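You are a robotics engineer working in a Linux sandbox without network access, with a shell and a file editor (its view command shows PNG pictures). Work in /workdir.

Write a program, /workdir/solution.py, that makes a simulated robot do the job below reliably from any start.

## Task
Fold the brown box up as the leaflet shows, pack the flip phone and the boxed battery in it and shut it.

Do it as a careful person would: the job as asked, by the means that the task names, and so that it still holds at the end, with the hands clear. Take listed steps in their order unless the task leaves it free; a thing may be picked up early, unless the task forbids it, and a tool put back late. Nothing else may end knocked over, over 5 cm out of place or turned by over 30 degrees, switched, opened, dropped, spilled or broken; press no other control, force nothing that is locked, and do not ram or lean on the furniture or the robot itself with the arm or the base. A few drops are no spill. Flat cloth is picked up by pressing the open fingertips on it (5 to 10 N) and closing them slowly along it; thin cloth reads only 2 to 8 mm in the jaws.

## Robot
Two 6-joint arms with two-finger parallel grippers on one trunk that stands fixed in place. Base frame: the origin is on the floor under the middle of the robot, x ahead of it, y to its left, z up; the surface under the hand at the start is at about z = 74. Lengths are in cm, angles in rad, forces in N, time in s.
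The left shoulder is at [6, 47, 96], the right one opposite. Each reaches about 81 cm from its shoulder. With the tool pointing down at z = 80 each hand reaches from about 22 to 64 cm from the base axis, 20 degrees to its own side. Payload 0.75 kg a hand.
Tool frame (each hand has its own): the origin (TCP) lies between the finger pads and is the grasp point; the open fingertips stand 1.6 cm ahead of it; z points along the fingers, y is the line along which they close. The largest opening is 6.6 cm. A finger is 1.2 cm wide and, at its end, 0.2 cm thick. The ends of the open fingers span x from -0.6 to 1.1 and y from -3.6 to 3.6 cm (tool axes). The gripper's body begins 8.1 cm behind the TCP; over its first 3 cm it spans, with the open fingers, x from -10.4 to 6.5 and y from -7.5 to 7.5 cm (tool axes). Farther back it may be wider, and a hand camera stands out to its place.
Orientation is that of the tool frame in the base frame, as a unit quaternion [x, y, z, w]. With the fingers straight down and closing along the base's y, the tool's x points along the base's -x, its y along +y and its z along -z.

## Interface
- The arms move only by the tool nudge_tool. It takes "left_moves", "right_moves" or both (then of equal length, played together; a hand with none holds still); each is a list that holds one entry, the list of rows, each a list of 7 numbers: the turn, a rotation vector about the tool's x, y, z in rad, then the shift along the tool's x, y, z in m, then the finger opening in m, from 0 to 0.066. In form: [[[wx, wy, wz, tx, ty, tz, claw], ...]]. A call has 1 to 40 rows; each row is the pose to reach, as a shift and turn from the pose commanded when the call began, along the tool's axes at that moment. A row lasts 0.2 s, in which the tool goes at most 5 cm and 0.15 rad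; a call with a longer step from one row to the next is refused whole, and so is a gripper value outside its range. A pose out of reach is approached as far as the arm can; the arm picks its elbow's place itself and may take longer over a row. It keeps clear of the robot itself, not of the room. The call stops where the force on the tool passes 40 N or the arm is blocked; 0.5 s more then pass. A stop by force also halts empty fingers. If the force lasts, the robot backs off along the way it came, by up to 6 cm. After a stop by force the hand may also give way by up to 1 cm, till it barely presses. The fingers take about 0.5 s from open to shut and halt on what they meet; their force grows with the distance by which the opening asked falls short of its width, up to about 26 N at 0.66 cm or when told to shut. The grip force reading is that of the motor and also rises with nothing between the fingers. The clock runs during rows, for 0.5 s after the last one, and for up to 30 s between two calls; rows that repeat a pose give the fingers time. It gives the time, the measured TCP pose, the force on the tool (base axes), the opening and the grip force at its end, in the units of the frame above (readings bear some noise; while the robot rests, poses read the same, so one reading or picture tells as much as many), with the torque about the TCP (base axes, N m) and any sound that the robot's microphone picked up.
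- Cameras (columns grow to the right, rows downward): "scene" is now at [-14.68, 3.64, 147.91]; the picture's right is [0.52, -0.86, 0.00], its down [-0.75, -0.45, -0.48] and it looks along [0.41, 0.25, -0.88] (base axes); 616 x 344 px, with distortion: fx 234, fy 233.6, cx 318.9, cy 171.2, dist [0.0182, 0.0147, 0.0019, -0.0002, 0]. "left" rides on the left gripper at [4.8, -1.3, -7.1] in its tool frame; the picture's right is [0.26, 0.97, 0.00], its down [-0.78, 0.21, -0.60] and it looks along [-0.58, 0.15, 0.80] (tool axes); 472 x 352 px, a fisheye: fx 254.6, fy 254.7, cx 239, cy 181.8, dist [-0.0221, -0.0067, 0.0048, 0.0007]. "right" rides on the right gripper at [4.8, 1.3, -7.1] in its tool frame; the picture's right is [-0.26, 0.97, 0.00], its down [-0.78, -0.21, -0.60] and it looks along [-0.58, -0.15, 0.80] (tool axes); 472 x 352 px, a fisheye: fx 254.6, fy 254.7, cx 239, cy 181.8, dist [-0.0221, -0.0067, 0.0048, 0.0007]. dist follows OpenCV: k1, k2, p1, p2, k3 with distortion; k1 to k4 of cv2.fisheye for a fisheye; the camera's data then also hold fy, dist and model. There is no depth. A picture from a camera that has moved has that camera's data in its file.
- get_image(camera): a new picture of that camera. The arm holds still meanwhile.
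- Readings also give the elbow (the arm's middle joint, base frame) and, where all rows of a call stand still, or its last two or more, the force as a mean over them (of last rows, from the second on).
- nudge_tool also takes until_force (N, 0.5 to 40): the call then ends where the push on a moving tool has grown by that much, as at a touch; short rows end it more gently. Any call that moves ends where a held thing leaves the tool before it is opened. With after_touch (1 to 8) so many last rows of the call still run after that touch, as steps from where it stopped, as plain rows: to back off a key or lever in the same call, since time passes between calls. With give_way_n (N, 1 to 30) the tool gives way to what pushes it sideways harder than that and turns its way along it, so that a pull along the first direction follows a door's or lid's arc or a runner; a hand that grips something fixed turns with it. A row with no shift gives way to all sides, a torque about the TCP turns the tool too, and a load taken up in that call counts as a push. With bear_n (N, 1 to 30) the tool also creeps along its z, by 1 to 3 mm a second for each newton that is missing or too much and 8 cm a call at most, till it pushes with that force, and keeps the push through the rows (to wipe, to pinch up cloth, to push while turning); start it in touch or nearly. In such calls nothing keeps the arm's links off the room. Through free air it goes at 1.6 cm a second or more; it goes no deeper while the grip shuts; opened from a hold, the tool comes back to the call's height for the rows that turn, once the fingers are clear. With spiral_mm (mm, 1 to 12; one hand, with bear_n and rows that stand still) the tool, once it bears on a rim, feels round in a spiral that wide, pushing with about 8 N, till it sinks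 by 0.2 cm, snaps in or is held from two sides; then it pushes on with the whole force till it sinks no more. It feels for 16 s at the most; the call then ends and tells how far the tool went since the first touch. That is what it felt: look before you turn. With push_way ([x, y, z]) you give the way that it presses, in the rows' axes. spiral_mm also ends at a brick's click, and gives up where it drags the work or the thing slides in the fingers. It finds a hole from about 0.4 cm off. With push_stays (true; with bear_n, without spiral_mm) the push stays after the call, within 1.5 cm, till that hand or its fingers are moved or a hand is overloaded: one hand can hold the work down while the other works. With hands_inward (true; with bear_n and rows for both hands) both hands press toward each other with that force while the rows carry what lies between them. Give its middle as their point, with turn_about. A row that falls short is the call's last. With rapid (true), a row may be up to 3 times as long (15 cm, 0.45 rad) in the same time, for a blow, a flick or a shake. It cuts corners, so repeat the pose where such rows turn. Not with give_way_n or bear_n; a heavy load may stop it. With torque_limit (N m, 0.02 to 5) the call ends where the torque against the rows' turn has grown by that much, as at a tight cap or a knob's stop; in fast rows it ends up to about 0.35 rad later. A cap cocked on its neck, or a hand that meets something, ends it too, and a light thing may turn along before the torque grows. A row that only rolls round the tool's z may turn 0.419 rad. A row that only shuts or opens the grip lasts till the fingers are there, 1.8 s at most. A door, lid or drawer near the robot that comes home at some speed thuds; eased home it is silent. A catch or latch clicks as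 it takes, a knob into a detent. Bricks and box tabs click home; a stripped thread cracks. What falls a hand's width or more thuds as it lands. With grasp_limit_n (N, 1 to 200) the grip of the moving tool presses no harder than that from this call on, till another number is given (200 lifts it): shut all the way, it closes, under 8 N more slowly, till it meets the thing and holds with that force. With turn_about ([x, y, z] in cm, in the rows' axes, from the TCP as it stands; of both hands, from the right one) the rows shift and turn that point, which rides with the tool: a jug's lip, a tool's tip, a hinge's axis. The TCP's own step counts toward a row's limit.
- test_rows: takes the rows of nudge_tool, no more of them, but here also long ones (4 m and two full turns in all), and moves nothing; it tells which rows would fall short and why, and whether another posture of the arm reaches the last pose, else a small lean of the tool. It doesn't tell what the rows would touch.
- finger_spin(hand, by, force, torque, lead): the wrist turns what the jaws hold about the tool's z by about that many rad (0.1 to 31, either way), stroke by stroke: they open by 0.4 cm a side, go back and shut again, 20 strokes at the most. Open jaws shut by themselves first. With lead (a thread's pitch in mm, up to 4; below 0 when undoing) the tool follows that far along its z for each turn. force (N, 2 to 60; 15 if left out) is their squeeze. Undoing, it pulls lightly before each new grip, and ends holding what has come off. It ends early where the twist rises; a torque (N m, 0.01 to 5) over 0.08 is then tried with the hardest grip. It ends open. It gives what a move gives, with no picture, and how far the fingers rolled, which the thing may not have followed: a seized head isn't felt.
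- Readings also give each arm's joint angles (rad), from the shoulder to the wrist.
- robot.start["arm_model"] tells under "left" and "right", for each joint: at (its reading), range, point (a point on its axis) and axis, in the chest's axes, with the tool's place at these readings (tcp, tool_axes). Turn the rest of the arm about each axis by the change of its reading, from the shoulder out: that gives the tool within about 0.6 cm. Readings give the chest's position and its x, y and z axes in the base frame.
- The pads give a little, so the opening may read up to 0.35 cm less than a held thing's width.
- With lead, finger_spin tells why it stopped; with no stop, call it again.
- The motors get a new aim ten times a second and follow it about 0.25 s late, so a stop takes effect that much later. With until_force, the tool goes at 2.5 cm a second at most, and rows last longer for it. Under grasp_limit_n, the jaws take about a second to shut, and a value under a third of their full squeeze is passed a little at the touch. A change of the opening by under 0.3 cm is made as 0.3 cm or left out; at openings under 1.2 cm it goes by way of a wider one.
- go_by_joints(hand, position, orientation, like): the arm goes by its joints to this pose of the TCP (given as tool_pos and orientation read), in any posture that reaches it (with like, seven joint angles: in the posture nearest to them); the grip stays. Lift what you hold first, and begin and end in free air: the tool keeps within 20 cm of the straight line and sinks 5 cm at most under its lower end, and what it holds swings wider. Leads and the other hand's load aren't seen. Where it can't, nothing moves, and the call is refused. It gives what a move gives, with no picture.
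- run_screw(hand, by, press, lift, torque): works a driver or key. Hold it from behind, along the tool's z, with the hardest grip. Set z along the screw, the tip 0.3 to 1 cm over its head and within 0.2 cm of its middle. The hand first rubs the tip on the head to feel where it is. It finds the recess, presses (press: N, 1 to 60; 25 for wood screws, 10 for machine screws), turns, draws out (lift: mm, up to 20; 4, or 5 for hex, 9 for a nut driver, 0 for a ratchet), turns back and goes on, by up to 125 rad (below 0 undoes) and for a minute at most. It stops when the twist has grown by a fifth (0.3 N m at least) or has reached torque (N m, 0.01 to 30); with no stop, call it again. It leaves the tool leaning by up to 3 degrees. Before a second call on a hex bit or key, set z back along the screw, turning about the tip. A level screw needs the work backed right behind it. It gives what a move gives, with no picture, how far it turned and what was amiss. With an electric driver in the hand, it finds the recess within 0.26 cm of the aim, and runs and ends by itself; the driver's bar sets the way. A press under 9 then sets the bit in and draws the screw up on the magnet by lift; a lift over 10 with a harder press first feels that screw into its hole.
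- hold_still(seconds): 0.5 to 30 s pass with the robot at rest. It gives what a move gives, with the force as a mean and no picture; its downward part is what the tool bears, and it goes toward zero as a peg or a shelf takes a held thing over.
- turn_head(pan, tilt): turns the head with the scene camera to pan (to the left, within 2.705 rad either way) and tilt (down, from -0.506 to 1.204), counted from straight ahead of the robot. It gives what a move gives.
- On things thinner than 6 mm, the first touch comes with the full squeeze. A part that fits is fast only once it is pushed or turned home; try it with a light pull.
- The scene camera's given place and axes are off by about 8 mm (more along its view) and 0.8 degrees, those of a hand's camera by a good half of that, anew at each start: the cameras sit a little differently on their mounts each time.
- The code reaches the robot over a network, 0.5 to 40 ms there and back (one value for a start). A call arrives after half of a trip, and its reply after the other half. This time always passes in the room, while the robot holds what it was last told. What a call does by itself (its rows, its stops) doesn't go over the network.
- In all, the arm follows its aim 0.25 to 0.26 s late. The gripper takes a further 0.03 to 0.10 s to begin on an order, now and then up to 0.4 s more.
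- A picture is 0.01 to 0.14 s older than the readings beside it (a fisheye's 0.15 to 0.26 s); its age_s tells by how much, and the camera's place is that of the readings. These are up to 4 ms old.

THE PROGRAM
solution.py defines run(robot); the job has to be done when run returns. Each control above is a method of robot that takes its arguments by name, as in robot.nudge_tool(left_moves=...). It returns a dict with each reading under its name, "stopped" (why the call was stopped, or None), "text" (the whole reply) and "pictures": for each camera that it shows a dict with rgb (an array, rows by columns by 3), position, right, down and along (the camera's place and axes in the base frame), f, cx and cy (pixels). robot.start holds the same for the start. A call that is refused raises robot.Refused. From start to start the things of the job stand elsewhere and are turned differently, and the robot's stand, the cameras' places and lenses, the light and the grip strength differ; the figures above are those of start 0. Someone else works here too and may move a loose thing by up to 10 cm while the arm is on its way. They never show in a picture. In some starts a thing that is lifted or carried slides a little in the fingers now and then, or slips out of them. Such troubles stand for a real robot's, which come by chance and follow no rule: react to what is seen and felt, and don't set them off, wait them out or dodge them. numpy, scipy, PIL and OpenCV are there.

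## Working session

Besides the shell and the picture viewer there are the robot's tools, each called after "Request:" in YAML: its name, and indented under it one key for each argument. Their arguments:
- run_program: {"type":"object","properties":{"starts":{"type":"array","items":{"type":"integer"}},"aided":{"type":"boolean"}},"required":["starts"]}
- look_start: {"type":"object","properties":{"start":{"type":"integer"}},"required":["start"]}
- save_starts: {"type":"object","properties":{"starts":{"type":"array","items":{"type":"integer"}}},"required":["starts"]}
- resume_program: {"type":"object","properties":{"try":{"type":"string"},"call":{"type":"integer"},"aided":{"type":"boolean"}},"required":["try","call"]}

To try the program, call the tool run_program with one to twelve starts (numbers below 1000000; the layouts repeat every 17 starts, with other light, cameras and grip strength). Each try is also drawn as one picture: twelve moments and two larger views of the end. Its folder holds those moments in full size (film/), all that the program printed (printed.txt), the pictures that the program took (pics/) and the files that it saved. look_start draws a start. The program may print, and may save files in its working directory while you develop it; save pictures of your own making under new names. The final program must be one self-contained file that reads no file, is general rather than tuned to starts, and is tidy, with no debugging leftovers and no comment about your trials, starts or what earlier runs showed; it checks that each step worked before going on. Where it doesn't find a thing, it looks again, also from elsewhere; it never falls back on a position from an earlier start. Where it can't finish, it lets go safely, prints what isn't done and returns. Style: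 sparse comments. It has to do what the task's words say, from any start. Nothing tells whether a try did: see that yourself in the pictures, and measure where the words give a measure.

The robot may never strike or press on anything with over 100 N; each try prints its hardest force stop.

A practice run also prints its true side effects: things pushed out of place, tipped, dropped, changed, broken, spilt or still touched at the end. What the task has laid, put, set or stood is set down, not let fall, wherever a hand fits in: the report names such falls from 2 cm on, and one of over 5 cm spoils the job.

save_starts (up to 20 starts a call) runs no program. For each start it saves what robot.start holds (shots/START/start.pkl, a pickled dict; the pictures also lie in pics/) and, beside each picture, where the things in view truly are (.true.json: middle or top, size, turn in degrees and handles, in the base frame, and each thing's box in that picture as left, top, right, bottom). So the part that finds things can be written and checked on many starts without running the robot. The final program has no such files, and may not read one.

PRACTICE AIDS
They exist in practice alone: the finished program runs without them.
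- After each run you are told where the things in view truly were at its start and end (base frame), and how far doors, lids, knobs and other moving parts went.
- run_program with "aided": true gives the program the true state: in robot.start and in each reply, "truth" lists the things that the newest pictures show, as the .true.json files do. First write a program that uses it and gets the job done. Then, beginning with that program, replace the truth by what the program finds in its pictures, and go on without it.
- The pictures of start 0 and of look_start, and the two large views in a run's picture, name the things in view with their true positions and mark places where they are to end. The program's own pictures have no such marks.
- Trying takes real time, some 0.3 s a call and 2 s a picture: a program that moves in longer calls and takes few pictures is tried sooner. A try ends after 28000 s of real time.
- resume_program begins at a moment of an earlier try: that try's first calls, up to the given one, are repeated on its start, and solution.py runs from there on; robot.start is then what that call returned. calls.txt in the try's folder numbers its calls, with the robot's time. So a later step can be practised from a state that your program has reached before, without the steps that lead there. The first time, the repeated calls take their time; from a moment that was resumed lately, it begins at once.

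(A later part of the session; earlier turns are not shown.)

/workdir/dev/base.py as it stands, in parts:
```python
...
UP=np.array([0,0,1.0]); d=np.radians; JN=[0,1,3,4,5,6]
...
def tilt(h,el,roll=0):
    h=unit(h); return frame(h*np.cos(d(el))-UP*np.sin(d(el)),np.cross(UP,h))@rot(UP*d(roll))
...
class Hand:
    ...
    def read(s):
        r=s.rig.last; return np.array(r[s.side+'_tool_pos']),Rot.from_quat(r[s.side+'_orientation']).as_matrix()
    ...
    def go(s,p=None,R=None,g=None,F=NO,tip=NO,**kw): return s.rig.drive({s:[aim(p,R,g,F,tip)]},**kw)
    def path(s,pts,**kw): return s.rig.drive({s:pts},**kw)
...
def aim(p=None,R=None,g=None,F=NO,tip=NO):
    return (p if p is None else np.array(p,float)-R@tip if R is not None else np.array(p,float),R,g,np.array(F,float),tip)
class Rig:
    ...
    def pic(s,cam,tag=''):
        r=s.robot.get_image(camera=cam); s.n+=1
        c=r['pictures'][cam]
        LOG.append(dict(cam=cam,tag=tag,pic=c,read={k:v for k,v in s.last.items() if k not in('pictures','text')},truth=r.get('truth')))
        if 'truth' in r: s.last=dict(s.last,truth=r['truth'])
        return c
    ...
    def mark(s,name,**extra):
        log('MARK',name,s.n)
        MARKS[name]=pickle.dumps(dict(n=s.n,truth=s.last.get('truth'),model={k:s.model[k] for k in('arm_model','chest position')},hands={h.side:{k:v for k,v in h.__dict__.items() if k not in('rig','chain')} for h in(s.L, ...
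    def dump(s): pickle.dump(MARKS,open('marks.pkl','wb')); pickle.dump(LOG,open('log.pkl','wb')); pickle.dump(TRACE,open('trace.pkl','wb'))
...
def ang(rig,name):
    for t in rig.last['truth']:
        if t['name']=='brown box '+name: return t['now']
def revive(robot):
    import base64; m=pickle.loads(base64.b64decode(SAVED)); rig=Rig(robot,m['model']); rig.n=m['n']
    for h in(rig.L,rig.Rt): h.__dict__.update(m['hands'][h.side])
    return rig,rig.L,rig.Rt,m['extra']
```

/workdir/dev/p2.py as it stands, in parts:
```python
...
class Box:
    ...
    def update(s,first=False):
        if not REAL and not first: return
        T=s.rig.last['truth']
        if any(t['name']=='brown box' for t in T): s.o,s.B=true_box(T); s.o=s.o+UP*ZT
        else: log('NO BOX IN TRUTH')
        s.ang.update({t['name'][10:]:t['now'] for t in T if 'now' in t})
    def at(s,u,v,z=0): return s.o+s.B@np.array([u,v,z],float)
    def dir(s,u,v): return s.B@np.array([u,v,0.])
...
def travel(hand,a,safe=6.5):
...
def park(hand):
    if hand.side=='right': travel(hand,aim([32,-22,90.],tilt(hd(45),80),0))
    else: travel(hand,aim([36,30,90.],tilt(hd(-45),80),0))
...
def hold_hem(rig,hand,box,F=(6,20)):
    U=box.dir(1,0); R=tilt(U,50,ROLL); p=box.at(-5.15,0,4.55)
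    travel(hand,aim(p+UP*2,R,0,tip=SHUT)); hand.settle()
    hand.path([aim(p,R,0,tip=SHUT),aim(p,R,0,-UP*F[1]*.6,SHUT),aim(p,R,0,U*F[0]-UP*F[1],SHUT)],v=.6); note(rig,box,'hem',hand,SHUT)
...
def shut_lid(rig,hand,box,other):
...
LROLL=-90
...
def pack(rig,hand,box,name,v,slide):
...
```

```bash
cd /workdir; cat dev/p2.py; cat dev/e23.py
```

```text
import os; REAL=os.getcwd()!='/tmp/mock'
FLAPS={'left side':((0,9.15),(0,1),4.3),'right side':((1.5,-9.15),(0,-1),4.3),'left lid wing':((16.2,8.73),(0,1),3.49),'right lid wing':((16.2,-8.73),(0,-1),3.49),'lid flap':((20.33,0),(1,0),3.5),'inner wall':((-10.3,0),(-1,0),4.39)}
CARD=.28; ZT=.17; SHUT=np.array([.25,0,1.6])
class Box:
    def __init__(s,rig,ang=None): s.rig=rig; s.ang=ang or {}; s.update(True)
    def update(s,first=False):
        if not REAL and not first: return
        T=s.rig.last['truth']
        if any(t['name']=='brown box' for t in T): s.o,s.B=true_box(T); s.o=s.o+UP*ZT
        else: log('NO BOX IN TRUTH')
        s.ang.update({t['name'][10:]:t['now'] for t in T if 'now' in t})
    def at(s,u,v,z=0): return s.o+s.B@np.array([u,v,z],float)
    def dir(s,u,v): return s.B@np.array([u,v,0.])
    def local(s,p): return s.B.T@(p-s.o)
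    def psi(s): return np.degrees(np.arctan2(s.B[1,0],s.B[0,0]))
def short(rig):
    T=rig.last['truth']; o=[]
    for t in T:
        if t['name']=='brown box': o.insert(0,'[%.1f %.1f %.2f y%.0f t%.0f]'%(*t['centre'],t['yaw']+90,t['tilt']))
        elif 'now' in t and abs(t['now'])>1: o.append(''.join(w[0] if w!='wing' else 'W' for w in t['name'][10:].split())+'=%.0f'%t['now'])
    return ' '.join(o)
def note(rig,box,tag,hand=None,tip=None):
    x=''
    if hand: x='%s g%.2f %.0fN F%s'%(box.local(hand.at(tip)),hand.width(),hand.grip(),hand.force().round())
    log('RES #%d'%rig.n,tag,x,short(rig))
def low(p,R,g): return min((p+R@np.array([.25,k*g/2,1.6]))[2] for k in(-1,1))-74
def travel(hand,a,safe=6.5):
    p,R,g=a[:3]
    if np.linalg.norm(hand.p-p)<5 and np.linalg.norm(logr(hand.R@R.T))<.5: return hand.path([a])
    up=max(0,safe-low(hand.p,hand.R,hand.g)); up1=max(0,safe-low(p,R,g))
    if up>.3: hand.go(hand.p+UP*up,hand.R,touch=True)
    q=hand.chain.solve(p+UP*up1,R,hand.q)
    if q is None: raise Unreachable(f'{hand.side} {p}')
    n=int(np.abs(q-hand.q).max()/.1)+1; pts=[]
    for i in range(1,n+1):
        pp,RR=hand.chain.fk(hand.q+(q-hand.q)*i/n)[:2]; pts.append(aim(pp+UP*max(0,safe-low(pp,RR,g)),RR,g))
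    hand.path(pts,v=4.0,w=.135)
    if up1: hand.path([a])
def fold_pass(rig,hand,box,name,sgn,goal,hold,pitch=0,press=15):
    (hu,hv),nn,Lf=FLAPS[name]; H=box.at(hu,hv); n=box.dir(*nn); a=np.cross(n,UP); R0=rot(n*d(pitch))@frame(-UP,sgn*n); th0=max(box.ang.get(name,0),0)+(box.ang['wall top'] if name=='inner wall' else 0)
    tx=.25 if not pitch else .74 if R0[2,0]<0 else -.23
    def P(s,z,phi,g,gg=None,F=0,side=0):
        return aim(H+n*s+UP*z,rot(a*d(phi))@R0,g if gg is None else min(max(gg,0),6.6),-UP*F-n*side,np.array([tx,-sgn*g/2,1.6]))
    def tips(tag):
        g=hand.width(); a,b=[hand.at(np.array([tx,k*sgn*g/2,1.6]))-H for k in(-1,1)]
        log('RES #%d %s [%.2f %.2f | %.2f %.2f] g%.2f %.0fN Fz%.0f '%(rig.n,tag,a@n,a[2],b@n,b[2],g,hand.grip(),hand.force()[2]),ang(rig,name),'slid %.2f'%((true_box(rig.last['truth'])[0]-box.o)@n)); return a@n,g
    flat=th0<9; edge=Lf*np.cos(d(th0))+.14*np.sin(d(th0)); s=max(-Lf,edge+.55-6.6); f0=-2.7 if flat else -1; z=CARD
    top=Lf*np.sin(d(th0))+1.2
    travel(hand,P(s,max(top+1.5,5.5),f0,6.6))
    hand.path([P(s,top,f0,6.6)]); hand.settle()
    hand.path([P(s,z,f0,6.6),P(s,z,f0,6.6,F=press-3)],v=.6); tips('down')
    g=edge-s
    hand.path([P(s,z,f0,g,g-.8,press,2*flat)],hold=3,grasp_limit_n=200 if flat else 18); s,g=tips('closed')
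    hf=max(0,Lf*np.sin(d(th0))-.2)
    def G(f): return -s*np.cos(d(f))+np.sqrt(max(Lf**2-(hf-s*np.sin(d(f)))**2,0))
    if th0<27:
        top=32 if flat else 40
        hand.path([P(s,z,f,G(f),G(f)-1.1,press) for f in np.r_[np.arange(f0+1,3,1.),np.linspace(4,top,8)]],hold=6,grasp_limit_n=15); s,g=tips('lifted'); phi=top
    else:
        r=min(2.6,-s*.68); pts=[]
        def tip(th):
            x,y=r*np.cos(d(th))+.14*np.sin(d(th))-s,r*np.sin(d(th))-.14*np.cos(d(th))-.14
            return np.degrees(np.arctan2(y,x)),np.hypot(x,y)
        f1,g1=tip(min(goal,120))
        for f in np.linspace(0,f1,9)[1:]:
            gg=max(G(f),g1); pts.append(P(s,z,f,gg,gg-.6,press))
        pts+=[P(s,z,f1,x,x-.5,press) for x in np.arange(gg-.5,g1,-.5)]
        hand.path(pts); tips('turned')
        for th in np.linspace(min(goal,120),goal,4):
            phi,g=tip(th); pts.append(P(s,z,phi,g,g-.35,press))
        hand.path(pts[-4:],hold=2,grasp_limit_n=200); tips('goal%d'%goal); rig.wait(hold); s,g=tips('held')
    gs=np.linspace(g,6.6,int((6.6-g)/.6)+2)[1:]
    hand.path([P(s,z,phi,x,x,12) for x in gs]+[P(s,z,phi/2,6.6,F=10),P(s,z+.5,5,6.6),P(s,5.5,0,6.6)],touch=True); tips('off'); box.update()
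def fold(rig,hand,box,name,sgn,goal,want,hold=8,**kw):
    for k in range(6):
        fold_pass(rig,hand,box,name,sgn,goal,hold,**kw)
        if not REAL: box.ang[name]=[20,40,70,want+1][k]
        if box.ang[name]>want: break
def park(hand):
    if hand.side=='right': travel(hand,aim([32,-22,90.],tilt(hd(45),80),0))
    else: travel(hand,aim([36,30,90.],tilt(hd(-45),80),0))
def move_box(rig,hand,box,way,sv=1,pitch=0):
    th=d(box.ang['left side' if sv>0 else 'right side']); loc=np.array([0,sv*(9.15+3.6*np.cos(th)),.14+3.6*np.sin(th)])
    def A(o,psi,z,g): B=rot(UP*d(psi)); return aim(o+B@loc+UP*z,rot(B[:,1]*d(pitch))@frame(-UP,sv*B[:,1]),g)
    o,psi=box.o,box.psi(); travel(hand,A(o,psi,4,3)); hand.settle(); hand.path([A(o,psi,0,3)],v=1.5)
    hand.path([A(o,psi,0,0)],hold=3,grasp_limit_n=200,touch=True); note(rig,box,'grasped',hand,NO)
    pts=[A(o,psi,.6,0)]
    for x,y,p in way:
        o1=np.array([x,y,o[2]]); pts+=[A(o+(o1-o)*f,psi+(p-psi)*f,.6,0) for f in np.linspace(0,1,6)[1:]]; o,psi=o1,p
    hand.path(pts,v=1.2,w=.07,carry=True); note(rig,box,'moved')
    hand.path([A(o,psi,0,0),A(o,psi,0,3)],hold=2,touch=True); hand.path([A(o,psi,5,3)]); box.update(); note(rig,box,'released')
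    if not REAL: box.o,box.B=o,rot(UP*d(psi))
def take(rig,hand,name,to,yaw):
    t=[x for x in rig.last['truth'] if x['name']==name][0]; log('RES',t)
def hold_down(rig,hand,box,u,v,way,el,g,F=15,roll=0):
    R=tilt(box.dir(*way),el,roll); tip=SHUT if roll else np.array([.74,0,1.6]); p=box.at(u,v,CARD)
    travel(hand,aim(p+UP*7,R,g,tip=tip)); hand.go(p+UP*1.2,R,g,tip=tip); hand.settle()
    hand.path([aim(p,R,g,tip=tip),aim(p,R,g,-UP*F,tip)],v=.6); note(rig,box,'hold',hand,tip); box.update()
def let_go(hand,up=8):
    hand.path([aim(hand.p+UP*.3,hand.R),aim(hand.p+UP*up,hand.R)],touch=True)
def ear(rig,hand,box,su,sv,pitch,goal=155,hold=4):
    side=d(box.ang['left side' if sv>0 else 'right side']); n=box.dir(0,sv); e=box.dir(su,0); sgn=sv
    H=box.at(su*5.38,sv*9.15); R=rot(np.cross(UP,e)*d(pitch))@frame(-UP,sgn*n)
    name=('left ' if sv>0 else 'right ')+('front' if su<0 else 'back')+' ear'
    def P(xy,z,g,k): return aim(H+e*xy[0]+n*(xy[1]+min(z,2.2)*np.cos(side))+UP*z,R,g,tip=np.array([.25,k*sgn*g/2,1.6]))
    def arc(th,r,thick):
        c,s=np.cos(d(th)),np.sin(d(th)); off=.14+.5*abs(s)+thick*max(c,0)
        return np.array([r*c+off*s,-r*s+off*c])
    tipf=lambda k: np.array([.25,k*sgn*hand.width()/2,1.6])
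    th0=box.ang.get(name,0); r=4.0 if su<0 else 3.2; z=1.3 if su<0 else 1.6; a=arc(th0,r,0)+[0,1.2]
    if th0<40:
        travel(hand,P(a,6.5,4.5,1)); hand.settle(); hand.path([P(a,z,4.5,1)],v=1.5); note(rig,box,name+' down',hand,tipf(1))
        for a,b in((th0,40),(40,105)):
            hand.path([P(arc(t,r,0),z,4.5,1) for t in np.linspace(a,b,7)],touch=True,hold=1); note(rig,box,'arc%d'%b,hand,tipf(1))
        hand.path([P(arc(t,r,0),z,4.5,1) for t in(80,60,35)]+[P(arc(30,r,0),6.5,4.5,1)],touch=True); box.update(); note(rig,box,'up')
        if not REAL: box.ang[name]=52
    th0=box.ang[name]; r=3.5 if su<0 else 3.2; z=2.0
    def G(t): return min(6.6,max(.5,-arc(t,r,.9)[1]+1.3))
    a=arc(th0-20,r,.9); travel(hand,P(a,6.5,.5,-1)); hand.path([P(a,z,.5,-1)],v=1.5)
    hand.path([P(arc(t,r,.9),z,G(t),-1) for t in np.linspace(th0-20,100,6)],touch=True); note(rig,box,'arc100',hand,tipf(-1))
    hand.path([P(arc(t,r,0),z,-arc(t,r,0)[1]+.14+max(0,(125-t)/15),-1) for t in np.linspace(100,goal,9)[1:]],touch=True,hold=2,grasp_limit_n=15); note(rig,box,'clamped',hand,tipf(-1))
    rig.wait(hold)
    hand.path([P(arc(t,r,0),z,-arc(t,r,0)[1]+1.,-1) for t in np.linspace(goal,100,5)[1:]]+[P(arc(75,r,0),z+1,G(100),-1),P(arc(75,r,0),6.5,G(100),-1)],touch=True); box.update(); note(rig,box,'off')
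def chain(t1,h,rho,r):
    D=lambda a: np.array([-np.cos(d(a)),np.sin(d(a))]); o=np.array([-5.65,.14])
    return o+4.33*D(t1)+.64*D(t1+h/2)+rho*D(t1+h)+.14*D(t1+h-90),o+r*D(t1)+.14*D(t1-90)
def front_wall(rig,hand,box):
    U=box.dir(1,0)
    def P(u,z,el): return aim(box.at(u,0,z),tilt(U,el,ROLL),0,tip=np.array([.25,0,1.6]))
    travel(hand,P(-16,6.5,50)); hand.path([P(-16,1.2,50)]); hand.settle(); hand.path([P(-15.6,.2,50),P(-14.2,.2,50)],v=.6,touch=True); note(rig,box,'under',hand,SHUT)
    hand.path([P(-13.6,1.2,50),P(-12.5,3,46),P(-11,3.9,42),P(-9.5,4,40)],v=.8,touch=True); note(rig,box,'half',hand,SHUT)
    hand.path([P(-7.6,3.4,40),P(-5.75,3.3,40)],v=.7,touch=True,hold=2); note(rig,box,'up',hand,SHUT); rig.wait(4)
    hand.path([P(-8,3,40),P(-13,2.6,42),P(-14,4,45)],touch=True); box.update(); note(rig,box,'back',hand,SHUT)
ROLL=90
def roll_over(rig,hand,box):
    U=box.dir(1,0); k=np.sign(tilt(U,45,ROLL)[:,1]@U); rho=3.0
    def P(I,phi,g,gg=None,F=(0,0)): return aim(box.at(I[0],0,I[1]),tilt(U,90-phi,ROLL),g if gg is None else gg,U*F[0]-UP*F[1],np.array([.25,k*g/2,1.6]))
    def both(h,phi,less,F):
        I=chain(88,h,rho,3)[0]; g=(I[0]+5.9)/np.cos(d(phi)); return P(I,phi,g,max(g-less,0),F)
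    tipf=lambda: np.array([.25,k*hand.width()/2,1.6])
    t1=box.ang['front wall']; h=box.ang['wall top']+box.ang['inner wall']; I=chain(t1,h,rho,3)[0]
    hand.path([P(I+[-2.5,-.3],48,4),P(I+[0,-.3],48,4)],touch=True); note(rig,box,'at %s'%I,hand,tipf())
    for a,b,g,F in((68,22,4,(2,0)),(78,32,5,(3,1)),(84,45,6,(3,2.5)),(86,60,6.2,(2.5,3.5))):
        I=chain(a,b,rho,3)[0]; hand.path([P(I,48,g,F=F)],v=.7,touch=True); note(rig,box,'h%d %s'%(b,I),hand,tipf())
    hand.path([P(chain(86,80,rho,3)[0],38,5.6,F=(1.5,5)),both(100,27,0,(0,6))],v=.6,touch=True,grasp_limit_n=200); note(rig,box,'h100',hand,tipf())
    Lh=rig.L; Lh.path([aim(Lh.p+UP*.4,Lh.R),aim(Lh.p+U*3+UP*3.5,Lh.R),aim(Lh.p+U*10+UP*8,Lh.R)],touch=True); note(rig,box,'left off',hand,tipf()); rig.mark('h100',ang=box.ang,o=box.o,B=box.B)
    tuck(rig,hand,box)
def tuck(rig,hand,box):
    U=box.dir(1,0); k=np.sign(tilt(U,45,ROLL)[:,1]@U); tipf=lambda: np.array([.25,k*hand.width()/2,1.6])
    def Q(g,phi,z,F,gg=None): return aim(box.at(-5.7+g*np.cos(d(phi)),0,z),tilt(U,90-phi,ROLL),g if gg is None else gg,-UP*F,np.array([.25,k*g/2,1.6]))
    for a in((3,32,4.9,4),(1.9,35,5.05,5),(1.8,33,4.5,10),(1.65,22,3.9,10),(1.5,8,3.0,9),(1.45,0,2.0,9),(1.4,-2,1.4,9),(.92,-2,1.0,10,0)):
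        hand.path([Q(*a)],v=.4,hold=1); note(rig,box,str(a),hand,tipf())
    rig.wait(2); hand.path([Q(.92,-2,1,26,0)],hold=3); note(rig,box,'push',hand,tipf())
    hand.path([Q(.92,-2,1.2,0,0),Q(.92,-2,1.2,0,2.5)],touch=True,hold=2); note(rig,box,'open',hand,tipf())
    if box.ang and ang(rig,'inner wall')+ang(rig,'wall top')>170: hand.go(hand.p+UP*5,hand.R,touch=True); box.update(); note(rig,box,'off')
def thing(rig,name):
    t=[x for x in rig.last['truth'] if x['name']==name][0]; return np.array(t['centre']),t['yaw'],t
def pick_place(rig,hand,p,R,p1,R1,lift):
    travel(hand,aim(p+UP*6,R,6.6)); hand.go(p+UP*3,R,6.6); hand.settle(); hand.go(p,R,6.6,v=1.5); hand.go(p,R,0,hold=3,grasp_limit_n=15,touch=True)
    log('RES grasp',hand.width(),hand.grip())
    hand.path([aim(p+UP*lift,R,0),aim(p1+UP*lift,R1,0)],v=1.5,carry=True); hand.settle(); hand.go(p1,R1,0,v=.8,touch=True,carry=True); hand.go(p1,R1,6.6,hold=2,touch=True); hand.go(p1+UP*7,R1,6.6)

def hold_hem(rig,hand,box,F=(6,20)):
    U=box.dir(1,0); R=tilt(U,50,ROLL); p=box.at(-5.15,0,4.55)
    travel(hand,aim(p+UP*2,R,0,tip=SHUT)); hand.settle()
    hand.path([aim(p,R,0,tip=SHUT),aim(p,R,0,-UP*F[1]*.6,SHUT),aim(p,R,0,U*F[0]-UP*F[1],SHUT)],v=.6); note(rig,box,'hem',hand,SHUT)
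def raise_lid(rig,hand,box,top=62):
    U=box.dir(1,0); V=box.dir(0,1); th=d(box.ang['right lid wing']); loc=np.array([10.4,-8.73-2.8*np.cos(th)+.1,2.8*np.sin(th)])
    def A(a,g,z=0):
        T=rot(-V*d(a)); return aim(box.at(5.65,0,.14+z)+T@box.B@loc,rot(-V*d(a*.35))@rot(-U*(th-d(88)))@frame(-UP,V),g)
    travel(hand,A(0,3,4)); hand.settle(); hand.path([A(0,3)],v=1.5); hand.path([A(0,0)],hold=3,grasp_limit_n=200,touch=True); note(rig,box,'wing held',hand,NO)
    hand.path([A(a,0) for a in np.linspace(0,top,9)[1:]],touch=True,carry=True); note(rig,box,'lifted',hand,NO); rig.wait(4)
    hand.path([A(a,0) for a in np.linspace(top,28,5)[1:]]+[A(28,3)],touch=True,hold=2,carry=True); hand.path([A(28,3,5)],touch=True); box.update(); note(rig,box,'let go')
def lid_point(t1,t2,r):
    D=lambda a: np.array([np.cos(d(a)),np.sin(d(a))])
    return np.array([5.65,.14])+4.34*D(t1)+r*D(t1+t2)+.14*D(t1+t2-90)
def shut_lid(rig,hand,box,other):
    U=box.dir(1,0); roll=LROLL; k=np.sign(tilt(-U,45,roll)[2,1]); tipf=lambda: np.array([.25,k*hand.width()/2,1.6])
    def P(I,el,g,F=(0,0)): return aim(box.at(I[0],0,I[1]),tilt(-U,el,roll),g,-U*F[0]-UP*F[1],np.array([.25,k*g/2,1.6]))
    I=lid_point(box.ang['back wall'],box.ang['lid'],10.34)
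    travel(hand,P(I+[4,1],40,0)); hand.path([P([I[0]+3,max(2.3,I[1]-3.3)],40,0),P([I[0]-1.6,max(2.3,I[1]-3.3)],40,0)],v=1.5); note(rig,box,'under',hand,tipf())
    for pts in([(27,3,8.5,38,0),(38,6,8.3,36,0),(55,10,8,35,0)],[(68,18,7.5,35,2),(80,25,6.5,35,3),(90,27,6,38,5)],[(90,40,5.7,43,6.6),(89,55,5.5,50,6.6)]):
        hand.path([P(lid_point(*x[:3]),x[3],x[4],(2,0)) for x in pts],v=1,hold=1); note(rig,box,str(pts[-1]),hand,tipf())
    other.path([aim(other.p+UP*.3,other.R),aim(other.p+UP*1-U*5,other.R),aim(other.p+UP*7-U*5,other.R)],touch=True); note(rig,box,'holder off')
    hand.path([P(lid_point(87,64,5.5),52,6.6,(0,3))],v=.6,hold=1); note(rig,box,'ready',hand,tipf()); box.update(); rig.mark('half',ang=box.ang)
    tuck_flap(rig,hand,box,other)
LROLL=-90
def tuck_flap(rig,hand,box,other):
    U=box.dir(1,0); roll=LROLL; k=np.sign(tilt(-U,45,roll)[2,1]); tipf=lambda: np.array([.25,k*hand.width()/2,1.6])
    def P(I,el,g,F=(0,0)): return aim(box.at(I[0],0,I[1]),tilt(-U,el,roll),g,-U*F[0]-UP*F[1],np.array([.25,k*g/2,1.6]))
    def Q(t1,t2,t3,off,F):
        D=lambda a: np.array([np.cos(d(a)),np.sin(d(a))]); I=np.array([5.65,.14])+4.34*D(t1)+10.34*D(t1+t2)+2.4*D(t1+t2+t3)+(.35+off)*D(t1+t2+t3-90)
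        return aim(box.at(I[0],0,I[1]),tilt(U,50,ROLL),0,U*F[0]-UP*F[1],SHUT)
    r=box.ang['lid flap']; b,l=(box.ang['back wall'],box.ang['lid']) if REAL else (87,64)
    other.path([Q(b,l,r,1.5,(0,0))]); other.settle(); other.path([Q(b,l,r,0,(0,0))],v=.5,touch=True); note(rig,box,'on flap',other,SHUT)
    for a,F,G in(((86,67,85),(3,2),2),((84,70,108),(8,3),7),((84,76,104),(8,3),7),((85,82,97),(7,3),6)):
        rig.drive({other:[Q(*a,0,F)],hand:[P(lid_point(a[0],a[1]-1,5.5),52+(a[1]-64)*.8,6.6-max(0,a[1]-64)*.02,(G,1))]},v=.4,hold=1); note(rig,box,str(a),other,SHUT)
    rig.drive({other:[aim(other.p-U*1.5+UP*.5,other.R),aim(other.p-U*3+UP*2,other.R)],hand:[P(lid_point(87,82,5.5),66,6.3,(0,5))]},v=.6,touch=True); note(rig,box,'other off',hand,tipf())
    for F in(8,15,22):
        hand.path([P(lid_point(88,92,5.6),75,6.4,(0,F))],v=.4,hold=1); note(rig,box,'home %d'%F,hand,tipf())
    rig.wait(10); rig.mark('down',ang=box.ang)
    for z in(0,1,5):
        hand.path([P(lid_point(88,92,5.6)+[.3*z,z],75,6.6)],v=.5,hold=2,touch=True); note(rig,box,'up %d'%z,hand,tipf())
    rig.wait(15); note(rig,box,'end'); rig.pic('scene')
def pack(rig,hand,box,name,v,slide):
    p,yaw,t=thing(rig,name); log('RES',t); h=t['size'][2]; p=np.array([p[0],p[1],74+.45+1.6])
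    y=hd(yaw) if name=='boxed battery' else hd(yaw+90); y1=box.dir(0,1) if name=='boxed battery' else box.dir(1,0); w=4.2 if name=='boxed battery' else 5.1
    p1=box.at(.2,v,CARD+.3+1.6); best=None
    for a in(1,-1):
        for b,lean in[(b,l) for b in(1,-1) for l in(0,12,-12,24,-24)]:
            T=rot(np.array([0,d(lean),0])); R,R1=frame(-UP,a*y)@T,frame(-UP,b*y1)@T
            if max(np.linalg.norm(x-r[:,2]*20+UP*z-hand.chain.pt[1]) for x,r in((p,R),(p1,R1)) for z in(0,9))>57.5: continue
            q=hand.chain.solve(p,R,hand.q); q1=hand.chain.solve(p1,R1,hand.q)
            if q is None or q1 is None or np.linalg.norm(logr(R.T@R1))>2.2: continue
            c=abs(q[5])+abs(q1[5])+abs(lean)/6
            if best is None or c<best[0]: best=c,R,R1
    c,R,R1=best; p=p-R@SHUT-UP*1.6; p1=p1-R1@SHUT-UP*1.6
    travel(hand,aim(p+UP*6,R,6.6)); hand.go(p+UP*2.5,R,6.6); hand.settle(); hand.go(p,R,6.6,v=1.5); hand.go(p,R,0,hold=3,grasp_limit_n=15,touch=True)
    log('RES grasp',hand.width(),hand.grip()); top=np.r_[p1[:2],74+1.6+7]
    hand.path([aim(p+UP*9,R,0),aim(top+UP*2,R1,0),aim(top,R1,0)],v=1.5,carry=True); hand.settle(); hand.go(p1+UP*.7,R1,0,v=.8,carry=True); hand.settle(); note(rig,box,'low',hand,SHUT)
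    p1=p1+box.dir(0,slide); hand.path([aim(p1+UP*.4,R1,0),aim(p1-UP*.1,R1,0)],v=.5,touch=True,carry=True); hand.go(p1,R1,w+.8,hold=2,touch=True); note(rig,box,'set',hand,SHUT); hand.go(p1+UP*7,R1,w+.8,touch=True)
    p,yaw,t=thing(rig,name); log('RES placed',box.local(p),yaw-box.psi(),t.get('tilt'))
def run(robot):
    rig,L,Rr,ex=revive(robot); box=Box(rig,ex['ang'])
    try:
        fold(rig,L,box,'lid flap',1,112,53,hold=3); rig.mark('flap',ang=box.ang)
        if box.ang['lid flap']<50: return
        hold_down(rig,Rr,box,.5,4,(1,0),58,0,roll=90); raise_lid(rig,L,box); let_go(Rr); rig.mark('raised',ang=box.ang)
        if not REAL: box.ang.update({'back wall':23,'lid':2})
        if box.ang['back wall']<15: return
        park(L); rig.pic('scene'); pack(rig,Rr,box,'boxed battery',-4.5,0); park(Rr); rig.pic('scene'); box.update()
        pack(rig,L,box,'flip phone',3.4,-1.2); box.update(); rig.mark('packed',ang=box.ang)
        travel(L,aim(box.at(24,0,12),tilt(-box.dir(1,0),45,LROLL),0,tip=SHUT))
        hold_hem(rig,Rr,box); shut_lid(rig,L,box,Rr)
    finally: rig.dump()
```

```bash
cd /workdir; grep -n "" runs/038_start2/out.txt | sed -E 's/ (wt|iw|fw|rs|ls|rbe|lbe|lfe|rfe)=[0-9-]+//g' | cut -c1-210 | sed -n '/MARK raised/,$p' | head -70; cat dev/mock.py; cat dev/saved.py; cat dev/mk.sh dev/out.sh
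```

```text
67:MARK raised 358
68:#359 l [36. 30. 90.] err [-0.15 -0.23  0.22] [-0.7 -0.3 -0.2] F [ 6.9 -4.7 -1.1] g 0.0 23.6 
69:RES {'name': 'boxed battery', 'centre': [50.7, -13.1, 74.8], 'size': [4.2, 7.0, 1.6], 'yaw': -180.0, 'tilt': 0, 'foot_top_z': [74.0, 75.6]}
70:#361 r [ 50.7 -13.5  82.1] err [-0.09 -0.02 -0.01] [ 0.2  0.4 -0.2] F [-9.6 -4.7  1.7] g 6.6 0.1 
71:#362 r [ 50.7 -13.5  82. ] err [-0.03  0.02 -0.02] [ 0.2  0.4 -0.1] F [-9.8 -4.3  1.6] g 6.6 0.0 
72:#363 r [ 50.7 -13.5  78.5] err [-0.2  -0.04  0.02] [0.1 0.4 0.1] F [1.2 1.5 2.3] g 6.6 0.1 
73:#364 r [ 50.7 -13.5  78.5] err [ 0.08  0.04 -0.08] [ 0.3 -0.1  0. ] F [-9.5 -4.6  1.8] g 6.6 0.1 
74:#365 r [ 50.7 -13.5  76. ] err [ 0.12 -0.02  0.1 ] [ 0.1  0.1 -0.4] F [-9.3 -4.6  3.5] g 6.6 0.0 
75:#366 r [ 50.7 -13.5  76. ] err [0.28 0.14 0.1 ] [ 0.5 -0.5  0.1] F [-6.6 -3.3  2.4] g 4.25 0.1 
76:RES grasp 4.25 0.1
77:#367 r [41.4  3.2 82.6] err [-0.05 -0.13 -0.28] [-0.6 -0.4 -0. ] F [-0.8 -0.2  1.9] g 4.11 15.7 
78:#368 r [41.4  3.2 82.6] err [-0.07 -0.09 -0.17] [-0.2  0.1  0.1] F [-8.5 -9.5 -0.1] g 4.11 15.9 
79:#369 r [41.4  3.2 82.6] err [ 0.02 -0.01 -0.06] [0.1 0.1 0.1] F [-10.1  -9.7   0.9] g 4.11 16.0 
80:#370 r [41.4  3.2 77. ] err [-0.   -0.12 -0.25] [-0.3  0.2  0.1] F [-4.2 -2.1  1.4] g 4.11 16.4 
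81:#371 r [41.4  3.2 77. ] err [ 0.1  -0.03 -0.22] [ 0.1  0.  -0.2] F [ 8.6  9.2 -2.5] g 4.11 16.2 
82:#372 r [41.4  3.2 77. ] err [ 0.04 -0.13 -0.33] [-0.2  0.  -0.1] F [10.  10.7 -4.6] g 4.11 16.2 
83:RES #372 low [ 0.06 -4.52  0.95] g4.11 16N F[10. 11. -5.] [36.9 3.0 74.10 y96 t0] bw=23 lf=74 rlW=97 llW=93
84:#373 r [41.4  3.2 76.2] err [0.15 0.   0.3 ] [ 0.5 -0.4  0.1] F [-9.7 -8.7  5. ] g 4.11 15.9 
85:#374 r [41.4  3.2 76.3] err [ 0.14 -0.13  0.03] [ 0.1 -0.2  0.1] F [-4.2 -4.   0.2] g 5.03 0.0 
86:RES #374 set [ 0.06 -4.63  0.61] g5.03 0N F[-4. -4.  0.] [37.1 2.9 74.10 y97 t0] bw=23 lf=74 rlW=97 llW=93
87:#375 r [41.4  3.2 83.3] err [ 0.23 -0.06 -0.18] [-0.1 -0.  -0.4] F [-0.1 -0.2 -4.6] g 5.03 0.2 
88:RES placed [ 0.09 -4.84  0.93] -270.0 0
89:#376 r [ 32. -22.  90.] err [0.12 0.19 0.43] [ 1.3 -0.7  0.2] F [ 5.3  4.7 -0.7] g 0.0 16.7 
90:RES {'name': 'flip phone', 'centre': [27.8, 38.0, 74.9], 'size': [10.2, 5.1, 1.8], 'yaw': -68.0, 'tilt': 0, 'foot_top_z': [74.0, 75.8]}
91:#378 l [27.9 37.8 82.1] err [ 0.23 -0.37  0.26] [-0.6 -0.8  0.5] F [ 3.7 -2.9 -0.3] g 6.6 0.0 
92:#379 l [27.9 37.8 82. ] err [ 0.21 -0.11  0.19] [-0.6 -0.7 -0.2] F [ 0.6 -0.5  2.7] g 6.6 0.0 
93:#380 l [27.9 37.8 78.6] err [0.1  0.03 0.02] [ 0.1  0.4 -0.4] F [ 1.6 -0.3  1.9] g 6.6 0.0 
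94:#381 l [27.9 37.8 76. ] err [ 0.13  0.05 -0.09] [-0.1 -0.1 -0.2] F [ 2.1 -0.9  2.9] g 6.6 0.1 
95:#382 l [27.9 37.8 76. ] err [-0.01  0.12 -0.17] [0.1 0.1 0.1] F [-1.4 -0.1  2.1] g 5.07 13.0 
96:RES grasp 5.07 13.0
97:#383 l [33.9  2.7 82.6] err [ 0.19  0.72 -0.6 ] [ 1.5  0.3 -0.1] F [-0.1  1.8  2.2] g 5.07 12.4 
98:#384 l [33.9  2.7 82.6] err [-0.03  0.1  -0.4 ] [ 0.8 -0.2 -0.1] F [-0.8  0.4 -3.1] g 5.07 12.3 
99:#385 l [33.9  2.7 82.6] err [-0.12  0.13 -0.63] [ 0.6 -0.1 -0.1] F [  6.2 -12.5  -4.4] g 5.07 12.5 
100:#386 l [33.9  2.7 77.1] err [-0.04  0.02  0.02] [-0.1  0.  -0.1] F [ 1.4 -0.8  2. ] g 5.07 12.3 
101:RES #386 low [0.22 3.44 1.3 ] g5.07 12N F[ 1. -1.  2.] [48.5 -18.7 75.00 y113 t9] lf=75 llW=93 l=-1 rlW=97 bw=17
102:#387 l [35.1  2.9 76.3] err [ 0.1  -0.15  0.18] [-0.2 -0.2  0.3] F [-4.8  5.4  3. ] g 5.07 12.6 
103:#388 l [35.1  2.9 76.4] err [ 0.21 -0.16  0.26] [-0.1 -0.2  0.2] F [-2.   2.3  0.2] g 5.85 0.1 
104:RES #388 set [0.01 2.   0.84] g5.85 0N F[-2.  2.  0.] [48.8 -18.8 75.10 y111 t10] lf=94 llW=93 l=-1 rlW=97 bw=16
105:#389 l [35.1  2.9 83.4] err [-0.    0.04 -0.28] [0.2 0.2 0.3] F [-1.   0.5 -4.4] g 5.85 0.0 
106:RES placed [0.06 2.11 0.73] -89.0 0
107:MARK packed 389
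108:#390 l [40.3  5.  87.3] err [ 0.18 -0.08  0.18] [-0.5 -0.7  0.4] F [ 5.5 -6.7 -3.1] g 0.0 0.0 
109:#391 r [ 51.  -24.4  81.9] err [-0.01 -0.13 -0.13] [ 0.2  0.4 -0.1] F [-9.3 -1.7  1.8] g 0.0 16.1 
110:#392 r [ 51.  -24.4  81.9] err [-0.17  0.08 -0.28] [ 0.3  0.4 -0.1] F [ 9.4  1.2 -2.2] g 0.0 16.2 
111:#393 r [ 51.  -24.4  81.9] err [-0.01  0.07 -0.2 ] [ 0.   0.2 -0.1] F [ 1.1  0.  -4.6] g 0.0 16.2 
112:#394 r [ 51.  -24.4  79.9] err [-0.49 -0.79 -1.25] [-5.6 -2.6  4.7] F [11.1 -0.6 14.7] g 0.0 15.7 
113:RES #394 hem [-5.89  0.79  3.2 ] g0.00 16N F[11. -1. 15.] [48.7 -18.7 74.10 y110 t0] lf=74 l=-1 bw=21
114:#395 l [40.5  4.7 81.5] err [ 0.29 -0.37  0.59] [-1.1 -0.8 -0.2] F [ 0.9 -2.5  3.2] g 0.0 0.2 
115:#396 l [40.5  4.7 81. ] err [ 0.24 -0.18  0.36] [-0.6 -0.3 -0. ] F [ 0.3 -1.   3.5] g 0.0 0.0 
116:#397 l [42.4 -0.6 77.5] err [0.39 0.15 0.1 ] [-0.4 -0.8  0.2] F [-5.   7.1  5.1] g 0.0 0.0 
117:RES #397 under [17.96 -0.43  2.41] g0.00 0N F[-5.  7.  5.] [48.3 -18.0 74.10 y108 t0] lf=74 rlW=97 llW=93 bw=25
118:#398 l [44.5 -6.4 86. ] err [-0.29 -0.3   0.02] [0.2 0.4 0.3] F [-4.2  5.9  4.5] g 0.0 0.0 
119:RES #398 (55, 10, 8, 35, 0) [11.47  0.37 10.9 ] g0.00 0N F[-4.  6.  4.] [47.8 -17.2 76.30 y110 t21] l=3 lf=74 bw=36 llW=93 rlW=97
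120:#399 l [ 46.9 -13.1  83.1] err [1.41 0.23 2.  ] [-0.9 -1.3  2. ] F [-10.3  17.1  10.9] g 5.0 0.9 
121:RES #399 (90, 27, 6, 38, 5) [ 2.81 -1.48 11.95] g5.00 1N F[-10.  17.  11.] [49.3 -16.8 79.00 y99 t45] bw=91 llW=93
# dry run of solution.py on an ideal robot: python3 dev/mock.py START [state.pkl]
import traceback,sys,pickle,json,glob,os,runpy,numpy as np
from scipy.spatial.transform import Rotation as Rot
n=sys.argv[1] if len(sys.argv)>1 else '2'
S=pickle.load(open(f'/workdir/shots/{n}/start.pkl','rb'))
T=json.load(open(glob.glob(f'/workdir/shots/{n}/pics/*scene.true.json')[0])); S['truth']=T if isinstance(T,list) else T['things']
if len(sys.argv)>2: S.update(pickle.load(open(sys.argv[2],'rb')))
os.makedirs('/tmp/mock',exist_ok=True); os.chdir('/tmp/mock')
G=runpy.run_path('/workdir/solution.py')
from scipy.spatial import cKDTree
def boxpts(x,y,z,h=1.2):
    g=np.array(np.meshgrid(*[np.linspace(a,b,max(2,int((b-a)/h)+1)) for a,b in(x,y,z)])).reshape(3,-1).T
    return g[np.any((g==g.min(0))|(g==g.max(0)),1)]
BODY=np.vstack([boxpts((-2.8,2.8),(-7.5,7.5),(-10.5,-7.5)),boxpts((-2.8,2.8),(-3.5,3.5),(-20,-10.5)),boxpts((4.5,6.8),(-2.5,2.5),(-9.8,-7.4)),boxpts((-12,-7),(-2.3,2.3),(-14,-9))])
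def fingers(g): return np.array([[x,k*(g/2+y),1.6-b] for b in np.arange(0,7.6,1.) for x in(-.23-.35*b,.25,.74+.21*b) for y in(.09*b,.23+.41*b) for k in(-1,1)])
def cloud(ch,q,g):
    p,R,P,A=ch.fk(q); arm=np.array([P[4]+(P[2]-P[4])*t+2.8*np.array(o) for t in np.linspace(0,1,16) for o in[(1,0,0),(-1,0,0),(0,1,0),(0,-1,0),(0,0,1),(0,0,-1)]])
    return p+BODY@R.T,p+fingers(g)@R.T,arm,np.linalg.norm(P[4]-P[1])
class Robot:
    intent=None
    class Refused(Exception): pass
    def __init__(s): s.start=S; s.r=dict(S,stopped=None,text=''); s.ch={k:G['Chain'](S,k) for k in('left','right')}
    def nudge_tool(s,**kw):
        s.r=dict(s.r); Q={}; s.n=getattr(s,'n',S.get('n',0))+1
        for k in('left','right'):
            if k+'_moves' not in kw: continue
            rows=np.array(kw[k+'_moves'][0]); p0=np.array(s.r[k+'_tool_pos']); R0=Rot.from_quat(s.r[k+'_orientation']).as_matrix(); J=[0,1,3,4,5,6]; qq=np.array(s.r[k+'_joint angles'],float)
            assert len(rows)<=40 and rows[:,6].min()>=0 and rows[:,6].max()<=.066+1e-9,rows[:,6]
            rig=s.intent[0]; H={'left':rig.L,'right':rig.Rt}; Q[k]=[(q,w[6]*100) for q,w in zip(s.intent[1][k],rows)]; qq[J]=Q[k][-1][0]-H[k].off; p,R=s.ch[k].fk(qq[J])[:2]
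            s.r.update({k+'_tool_pos':list(p),k+'_orientation':list(Rot.from_matrix(R).as_quat()),k+'_joint angles':list(qq),k+'_gripper_width':rows[-1,6]*100})
        m=dict(hands=99,plate=99,table=99,leaflet=99,reach=99,q5=99)
        for i in range(len(rows)):
            C={k:cloud(s.ch[k],*(Q[k][i] if k in Q else (H[k].q,H[k].g))) for k in('left','right')}
            m['hands']=min(m['hands'],cKDTree(np.vstack(C['left'][:3])).query(np.vstack(C['right'][:3]))[0].min())
            for k in Q:
                X=np.vstack(C[k][:3]); m['plate']=min(m['plate'],np.maximum(X[:,0]-18.5,X[:,2]-83.3).min()); m['table']=min(m['table'],C[k][0][:,2].min()-74)
                m['leaflet']=min(m['leaflet'],(58+.35*(X[:,2]-74)-X[:,0]).min()); m['reach']=min(m['reach'],60.6-C[k][3]); m['q5']=min(m['q5'],abs(Q[k][i][0][4])*10)
        bad={k:round(float(v),1) for k,v in m.items() if v<dict(q5=3.5).get(k,2)}
        if bad: print('call',s.n,list(Q),bad,[f.name+':%d'%f.lineno for f in traceback.extract_stack() if 'solution' in f.filename][1:3])
        return s.r
    def get_image(s,camera): s.n=getattr(s,'n',S.get('n',0))+1; return dict(s.r,pictures=S['pictures'])
    def hold_still(s,seconds): s.n=getattr(s,'n',S.get('n',0))+1; return s.r
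    def turn_head(s,pan,tilt): return s.r
G['run'](Robot()); print('mock ok')
# saved.py RUN MARK -> dev/_saved.py, /tmp/state.pkl (for mock)
import sys,pickle,base64,glob,numpy as np
from scipy.spatial.transform import Rotation as Rot
run=glob.glob(f'/workdir/runs/{sys.argv[1]}*')[0]
b=pickle.load(open(run+'/marks.pkl','rb'))[sys.argv[2]]; m=pickle.loads(b)
open('/workdir/dev/_saved.py','w').write(f'SAVED={base64.b64encode(b)!r}\n'); print(run.split('/')[-1],'call',m['n'])
st={'n':m['n']}
if m.get('truth'): st['truth']=m['truth']
for k,h in m['hands'].items():
    st[k+'_tool_pos']=list(h['cmd'][0]); st[k+'_orientation']=list(Rot.from_matrix(h['cmd'][1]).as_quat()); st[k+'_joint angles']=list(np.insert(h['q']-h['off'],2,0))
pickle.dump(st,open('/tmp/state.pkl','wb'))
#!/bin/bash
cd /workdir; cat "$@" > solution.py; python3 -m py_compile solution.py && rm -rf __pycache__
#!/bin/bash
cd /workdir; f=$(ls -d runs/* | tail -1); echo $f; grep -E "${1:-.}" $f/out.txt | cut -c1-${2:-190}
```

View /workdir/runs/038_start2/film.png

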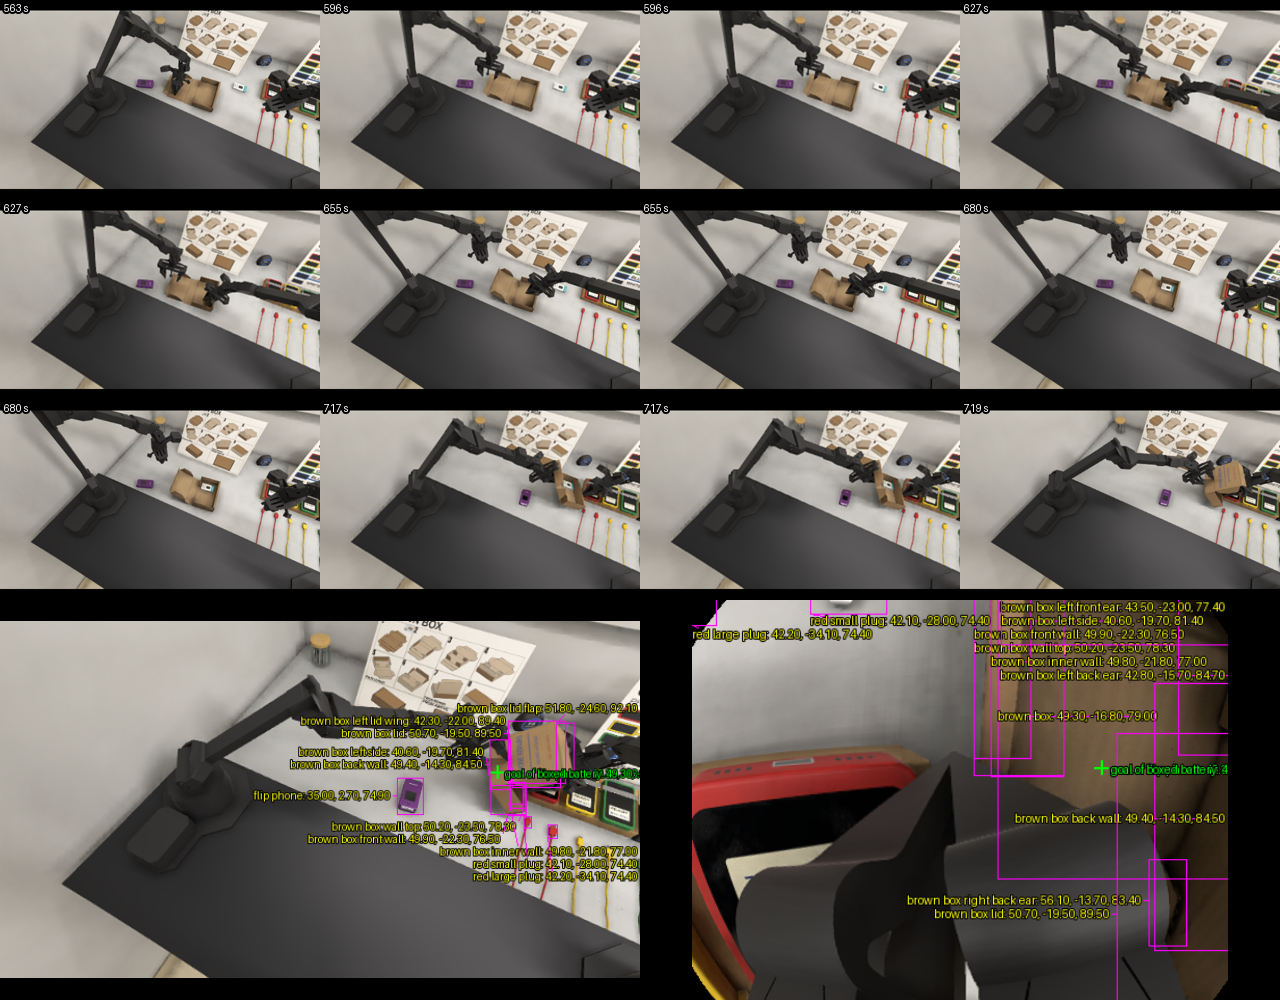

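```bash
cd /workdir; python3 - <<'E'
import re
s=open('dev/p2.py').read()
s=s.replace("""hand.path([aim(p+UP*9,R,0),aim(top+UP*2,R1,0),aim(top,R1,0)],v=1.5,carry=True)""","""hand.path([aim(p+UP*14,R,0),aim(top+UP*7.5,R1,0),aim(top,R1,0)],v=1.5,carry=True)""")
s=s.replace("for z in(0,9))>57.5","for z in(0,14))>58")
s=s.replace("""hand.go(p1+UP*7,R1,w+.8,touch=True)
    p,yaw""","""hand.go(p1+UP*13,R1,w+.8,touch=True)
    p,yaw""")
open('dev/p2.py','w').write(s)
E
cat > dev/e24.py <<'E'
def run(robot):
    rig,L,Rr,ex=revive(robot); box=Box(rig,ex['ang'])
    try:
        if not REAL: box.ang.update({'back wall':23,'lid':2})
        park(L); rig.pic('scene'); pack(rig,Rr,box,'boxed battery',-4.5,0); park(Rr); rig.pic('scene'); box.update()
        pack(rig,L,box,'flip phone',3.4,-1.2); box.update(); rig.mark('packed',ang=box.ang)
        travel(L,aim(box.at(24,0,12),tilt(-box.dir(1,0),45,LROLL),0,tip=SHUT),12)
        hold_hem(rig,Rr,box); rig.mark('hem',ang=box.ang); shut_lid(rig,L,box,Rr)
    finally: rig.dump()
E
python3 dev/saved.py 038 raised; dev/mk.sh dev/base.py dev/_saved.py dev/p2.py dev/e24.py; python3 dev/mock.py 2 /tmp/state.pkl
```

```text
038_start2 call 358
call 376 ['left'] {'plate': 1.4} ['pack:380', 'go:64']
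call 377 ['left'] {'plate': 1.4} ['pack:380', 'go:64']
call 378 ['left'] {'plate': 1.6} ['pack:382', 'path:65']
mock ok
```

Request:
resume_program:
  try: "038_start2"
  call: 358
  aided: true

```text
start 2: the program ran to its end; ended at 772 s after 61 calls; force stops 0; side effects: none; picture: runs/039_start2/film.png
truly, at the start (base frame, cm): brown box middle [34.9, 9.5, 74.1], turned -78.0 degrees; flip phone middle [29.2, 36.7, 74.9], turned -63.0 degrees; brown box inside top [35.1, 9.5, 74.3], turned -78.0 degrees; boxed battery middle [47.9, -9.3, 74.8], turned 177.0 degrees; brown box right side middle [37.3, -1.6, 74.1], turned to 0.0 degrees (shut 90.0, open 0.0); brown box right front ear middle [29.5, -3.3, 74.1], turned to -0.0 degrees (shut 90.0, open 0.0); brown box right back ear middle [44.9, 0.1, 74.1], turned to 0.0 degrees (shut 90.0, open 0.0); brown box front wall middle [27.2, 7.8, 74.1], turned to -0.0 degrees (shut 90.0, open 0.0); brown box wall top middle [24.8, 7.3, 74.1], turned to -0.0 degrees (shut 90.0, open 0.0); brown box left lid wing middle [47.7, 22.8, 74.1], turned to 0.0 degrees (shut 90.0, open 0.0); brown box inner wall middle [22.4, 6.7, 74.1], turned to -0.0 degrees (shut 90.0, open 0.0); brown box left back ear middle [40.1, 22.2, 74.1], turned to 0.0 degrees (shut 90.0, open 0.0); brown box back wall middle [42.5, 11.1, 74.1], turned to -0.0 degrees (shut 90.0, open 0.0); brown box right lid wing middle [52.1, 2.7, 74.1], turned to 0.0 degrees (shut 90.0, open 0.0); brown box left side middle [32.5, 20.5, 74.1], turned to 0.0 degrees (shut 90.0, open 0.0); brown box lid middle [49.7, 12.7, 74.1], turned to -0.0 degrees (shut 90.0, open 0.0)
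truly, at the end (base frame, cm): brown box middle [37.3, 3.1, 74.1], turned 6.0 degrees; flip phone middle [35.3, 3.1, 75.2], turned 5.0 degrees; brown box inside top [37.3, 3.3, 74.3], turned 6.0 degrees; brown box wall top middle [37.8, -2.2, 78.4], turned to 92.7 degrees (shut 90.0, open 0.0); brown box front wall middle [37.8, -2.5, 76.3], turned to 89.3 degrees (shut 90.0, open 0.0); brown box inner wall middle [37.8, -1.8, 76.3], turned to 86.3 degrees (shut 90.0, open 0.0); brown box lid flap middle [37.7, -1.4, 76.6], turned to 86.0 degrees (shut 90.0, open 0.0); brown box lid middle [37.2, 3.8, 78.4], turned to 93.5 degrees (shut 90.0, open 0.0); brown box back wall middle [36.7, 8.9, 76.3], turned to 87.1 degrees (shut 90.0, open 0.0); brown box left back ear middle [30.0, 7.8, 76.3], turned to 89.3 degrees (shut 90.0, open 0.0); brown box left lid wing middle [28.6, 2.7, 76.8], turned to 93.1 degrees (shut 90.0, open 0.0); brown box right side middle [46.4, 4.0, 76.3], turned to 89.9 degrees (shut 90.0, open 0.0); brown box left side middle [28.2, 2.2, 76.3], turned to 89.9 degrees (shut 90.0, open 0.0); red small plug middle [42.1, -27.7, 74.4], turned -90.0 degrees; red charging lead middle [29.0, -30.9, 74.2]; red large plug middle [42.2, -34.1, 74.4], turned -90.0 degrees
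truly, parts that move: brown box right side turns from 90 (shut) to 0 (open) degrees: 0 at the start, 0 to 89.9 on the way, 89.9 at the end; brown box right front ear turns from 90 (shut) to 0 (open) degrees: -0 at the start, -0 to -0 on the way, -0 at the end; brown box right back ear turns from 90 (shut) to 0 (open) degrees: 0 at the start, 0 to 96.8 on the way, 89.3 at the end; brown box front wall turns from 90 (shut) to 0 (open) degrees: -0 at the start, -0 to 90.6 on the way, 89.3 at the end; brown box wall top turns from 90 (shut) to 0 (open) degrees: -0 at the start, -0 to 93.4 on the way, 92.7 at the end; brown box left lid wing turns from 90 (shut) to 0 (open) degrees: 0 at the start, 0 to 93.4 on the way, 93.1 at the end; brown box inner wall turns from 90 (shut) to 0 (open) degrees: -0 at the start, -0 to 86.3 on the way, 86.3 at the end; brown box left back ear turns from 90 (shut) to 0 (open) degrees: 0 at the start, 0 to 96.6 on the way, 89.3 at the end
```

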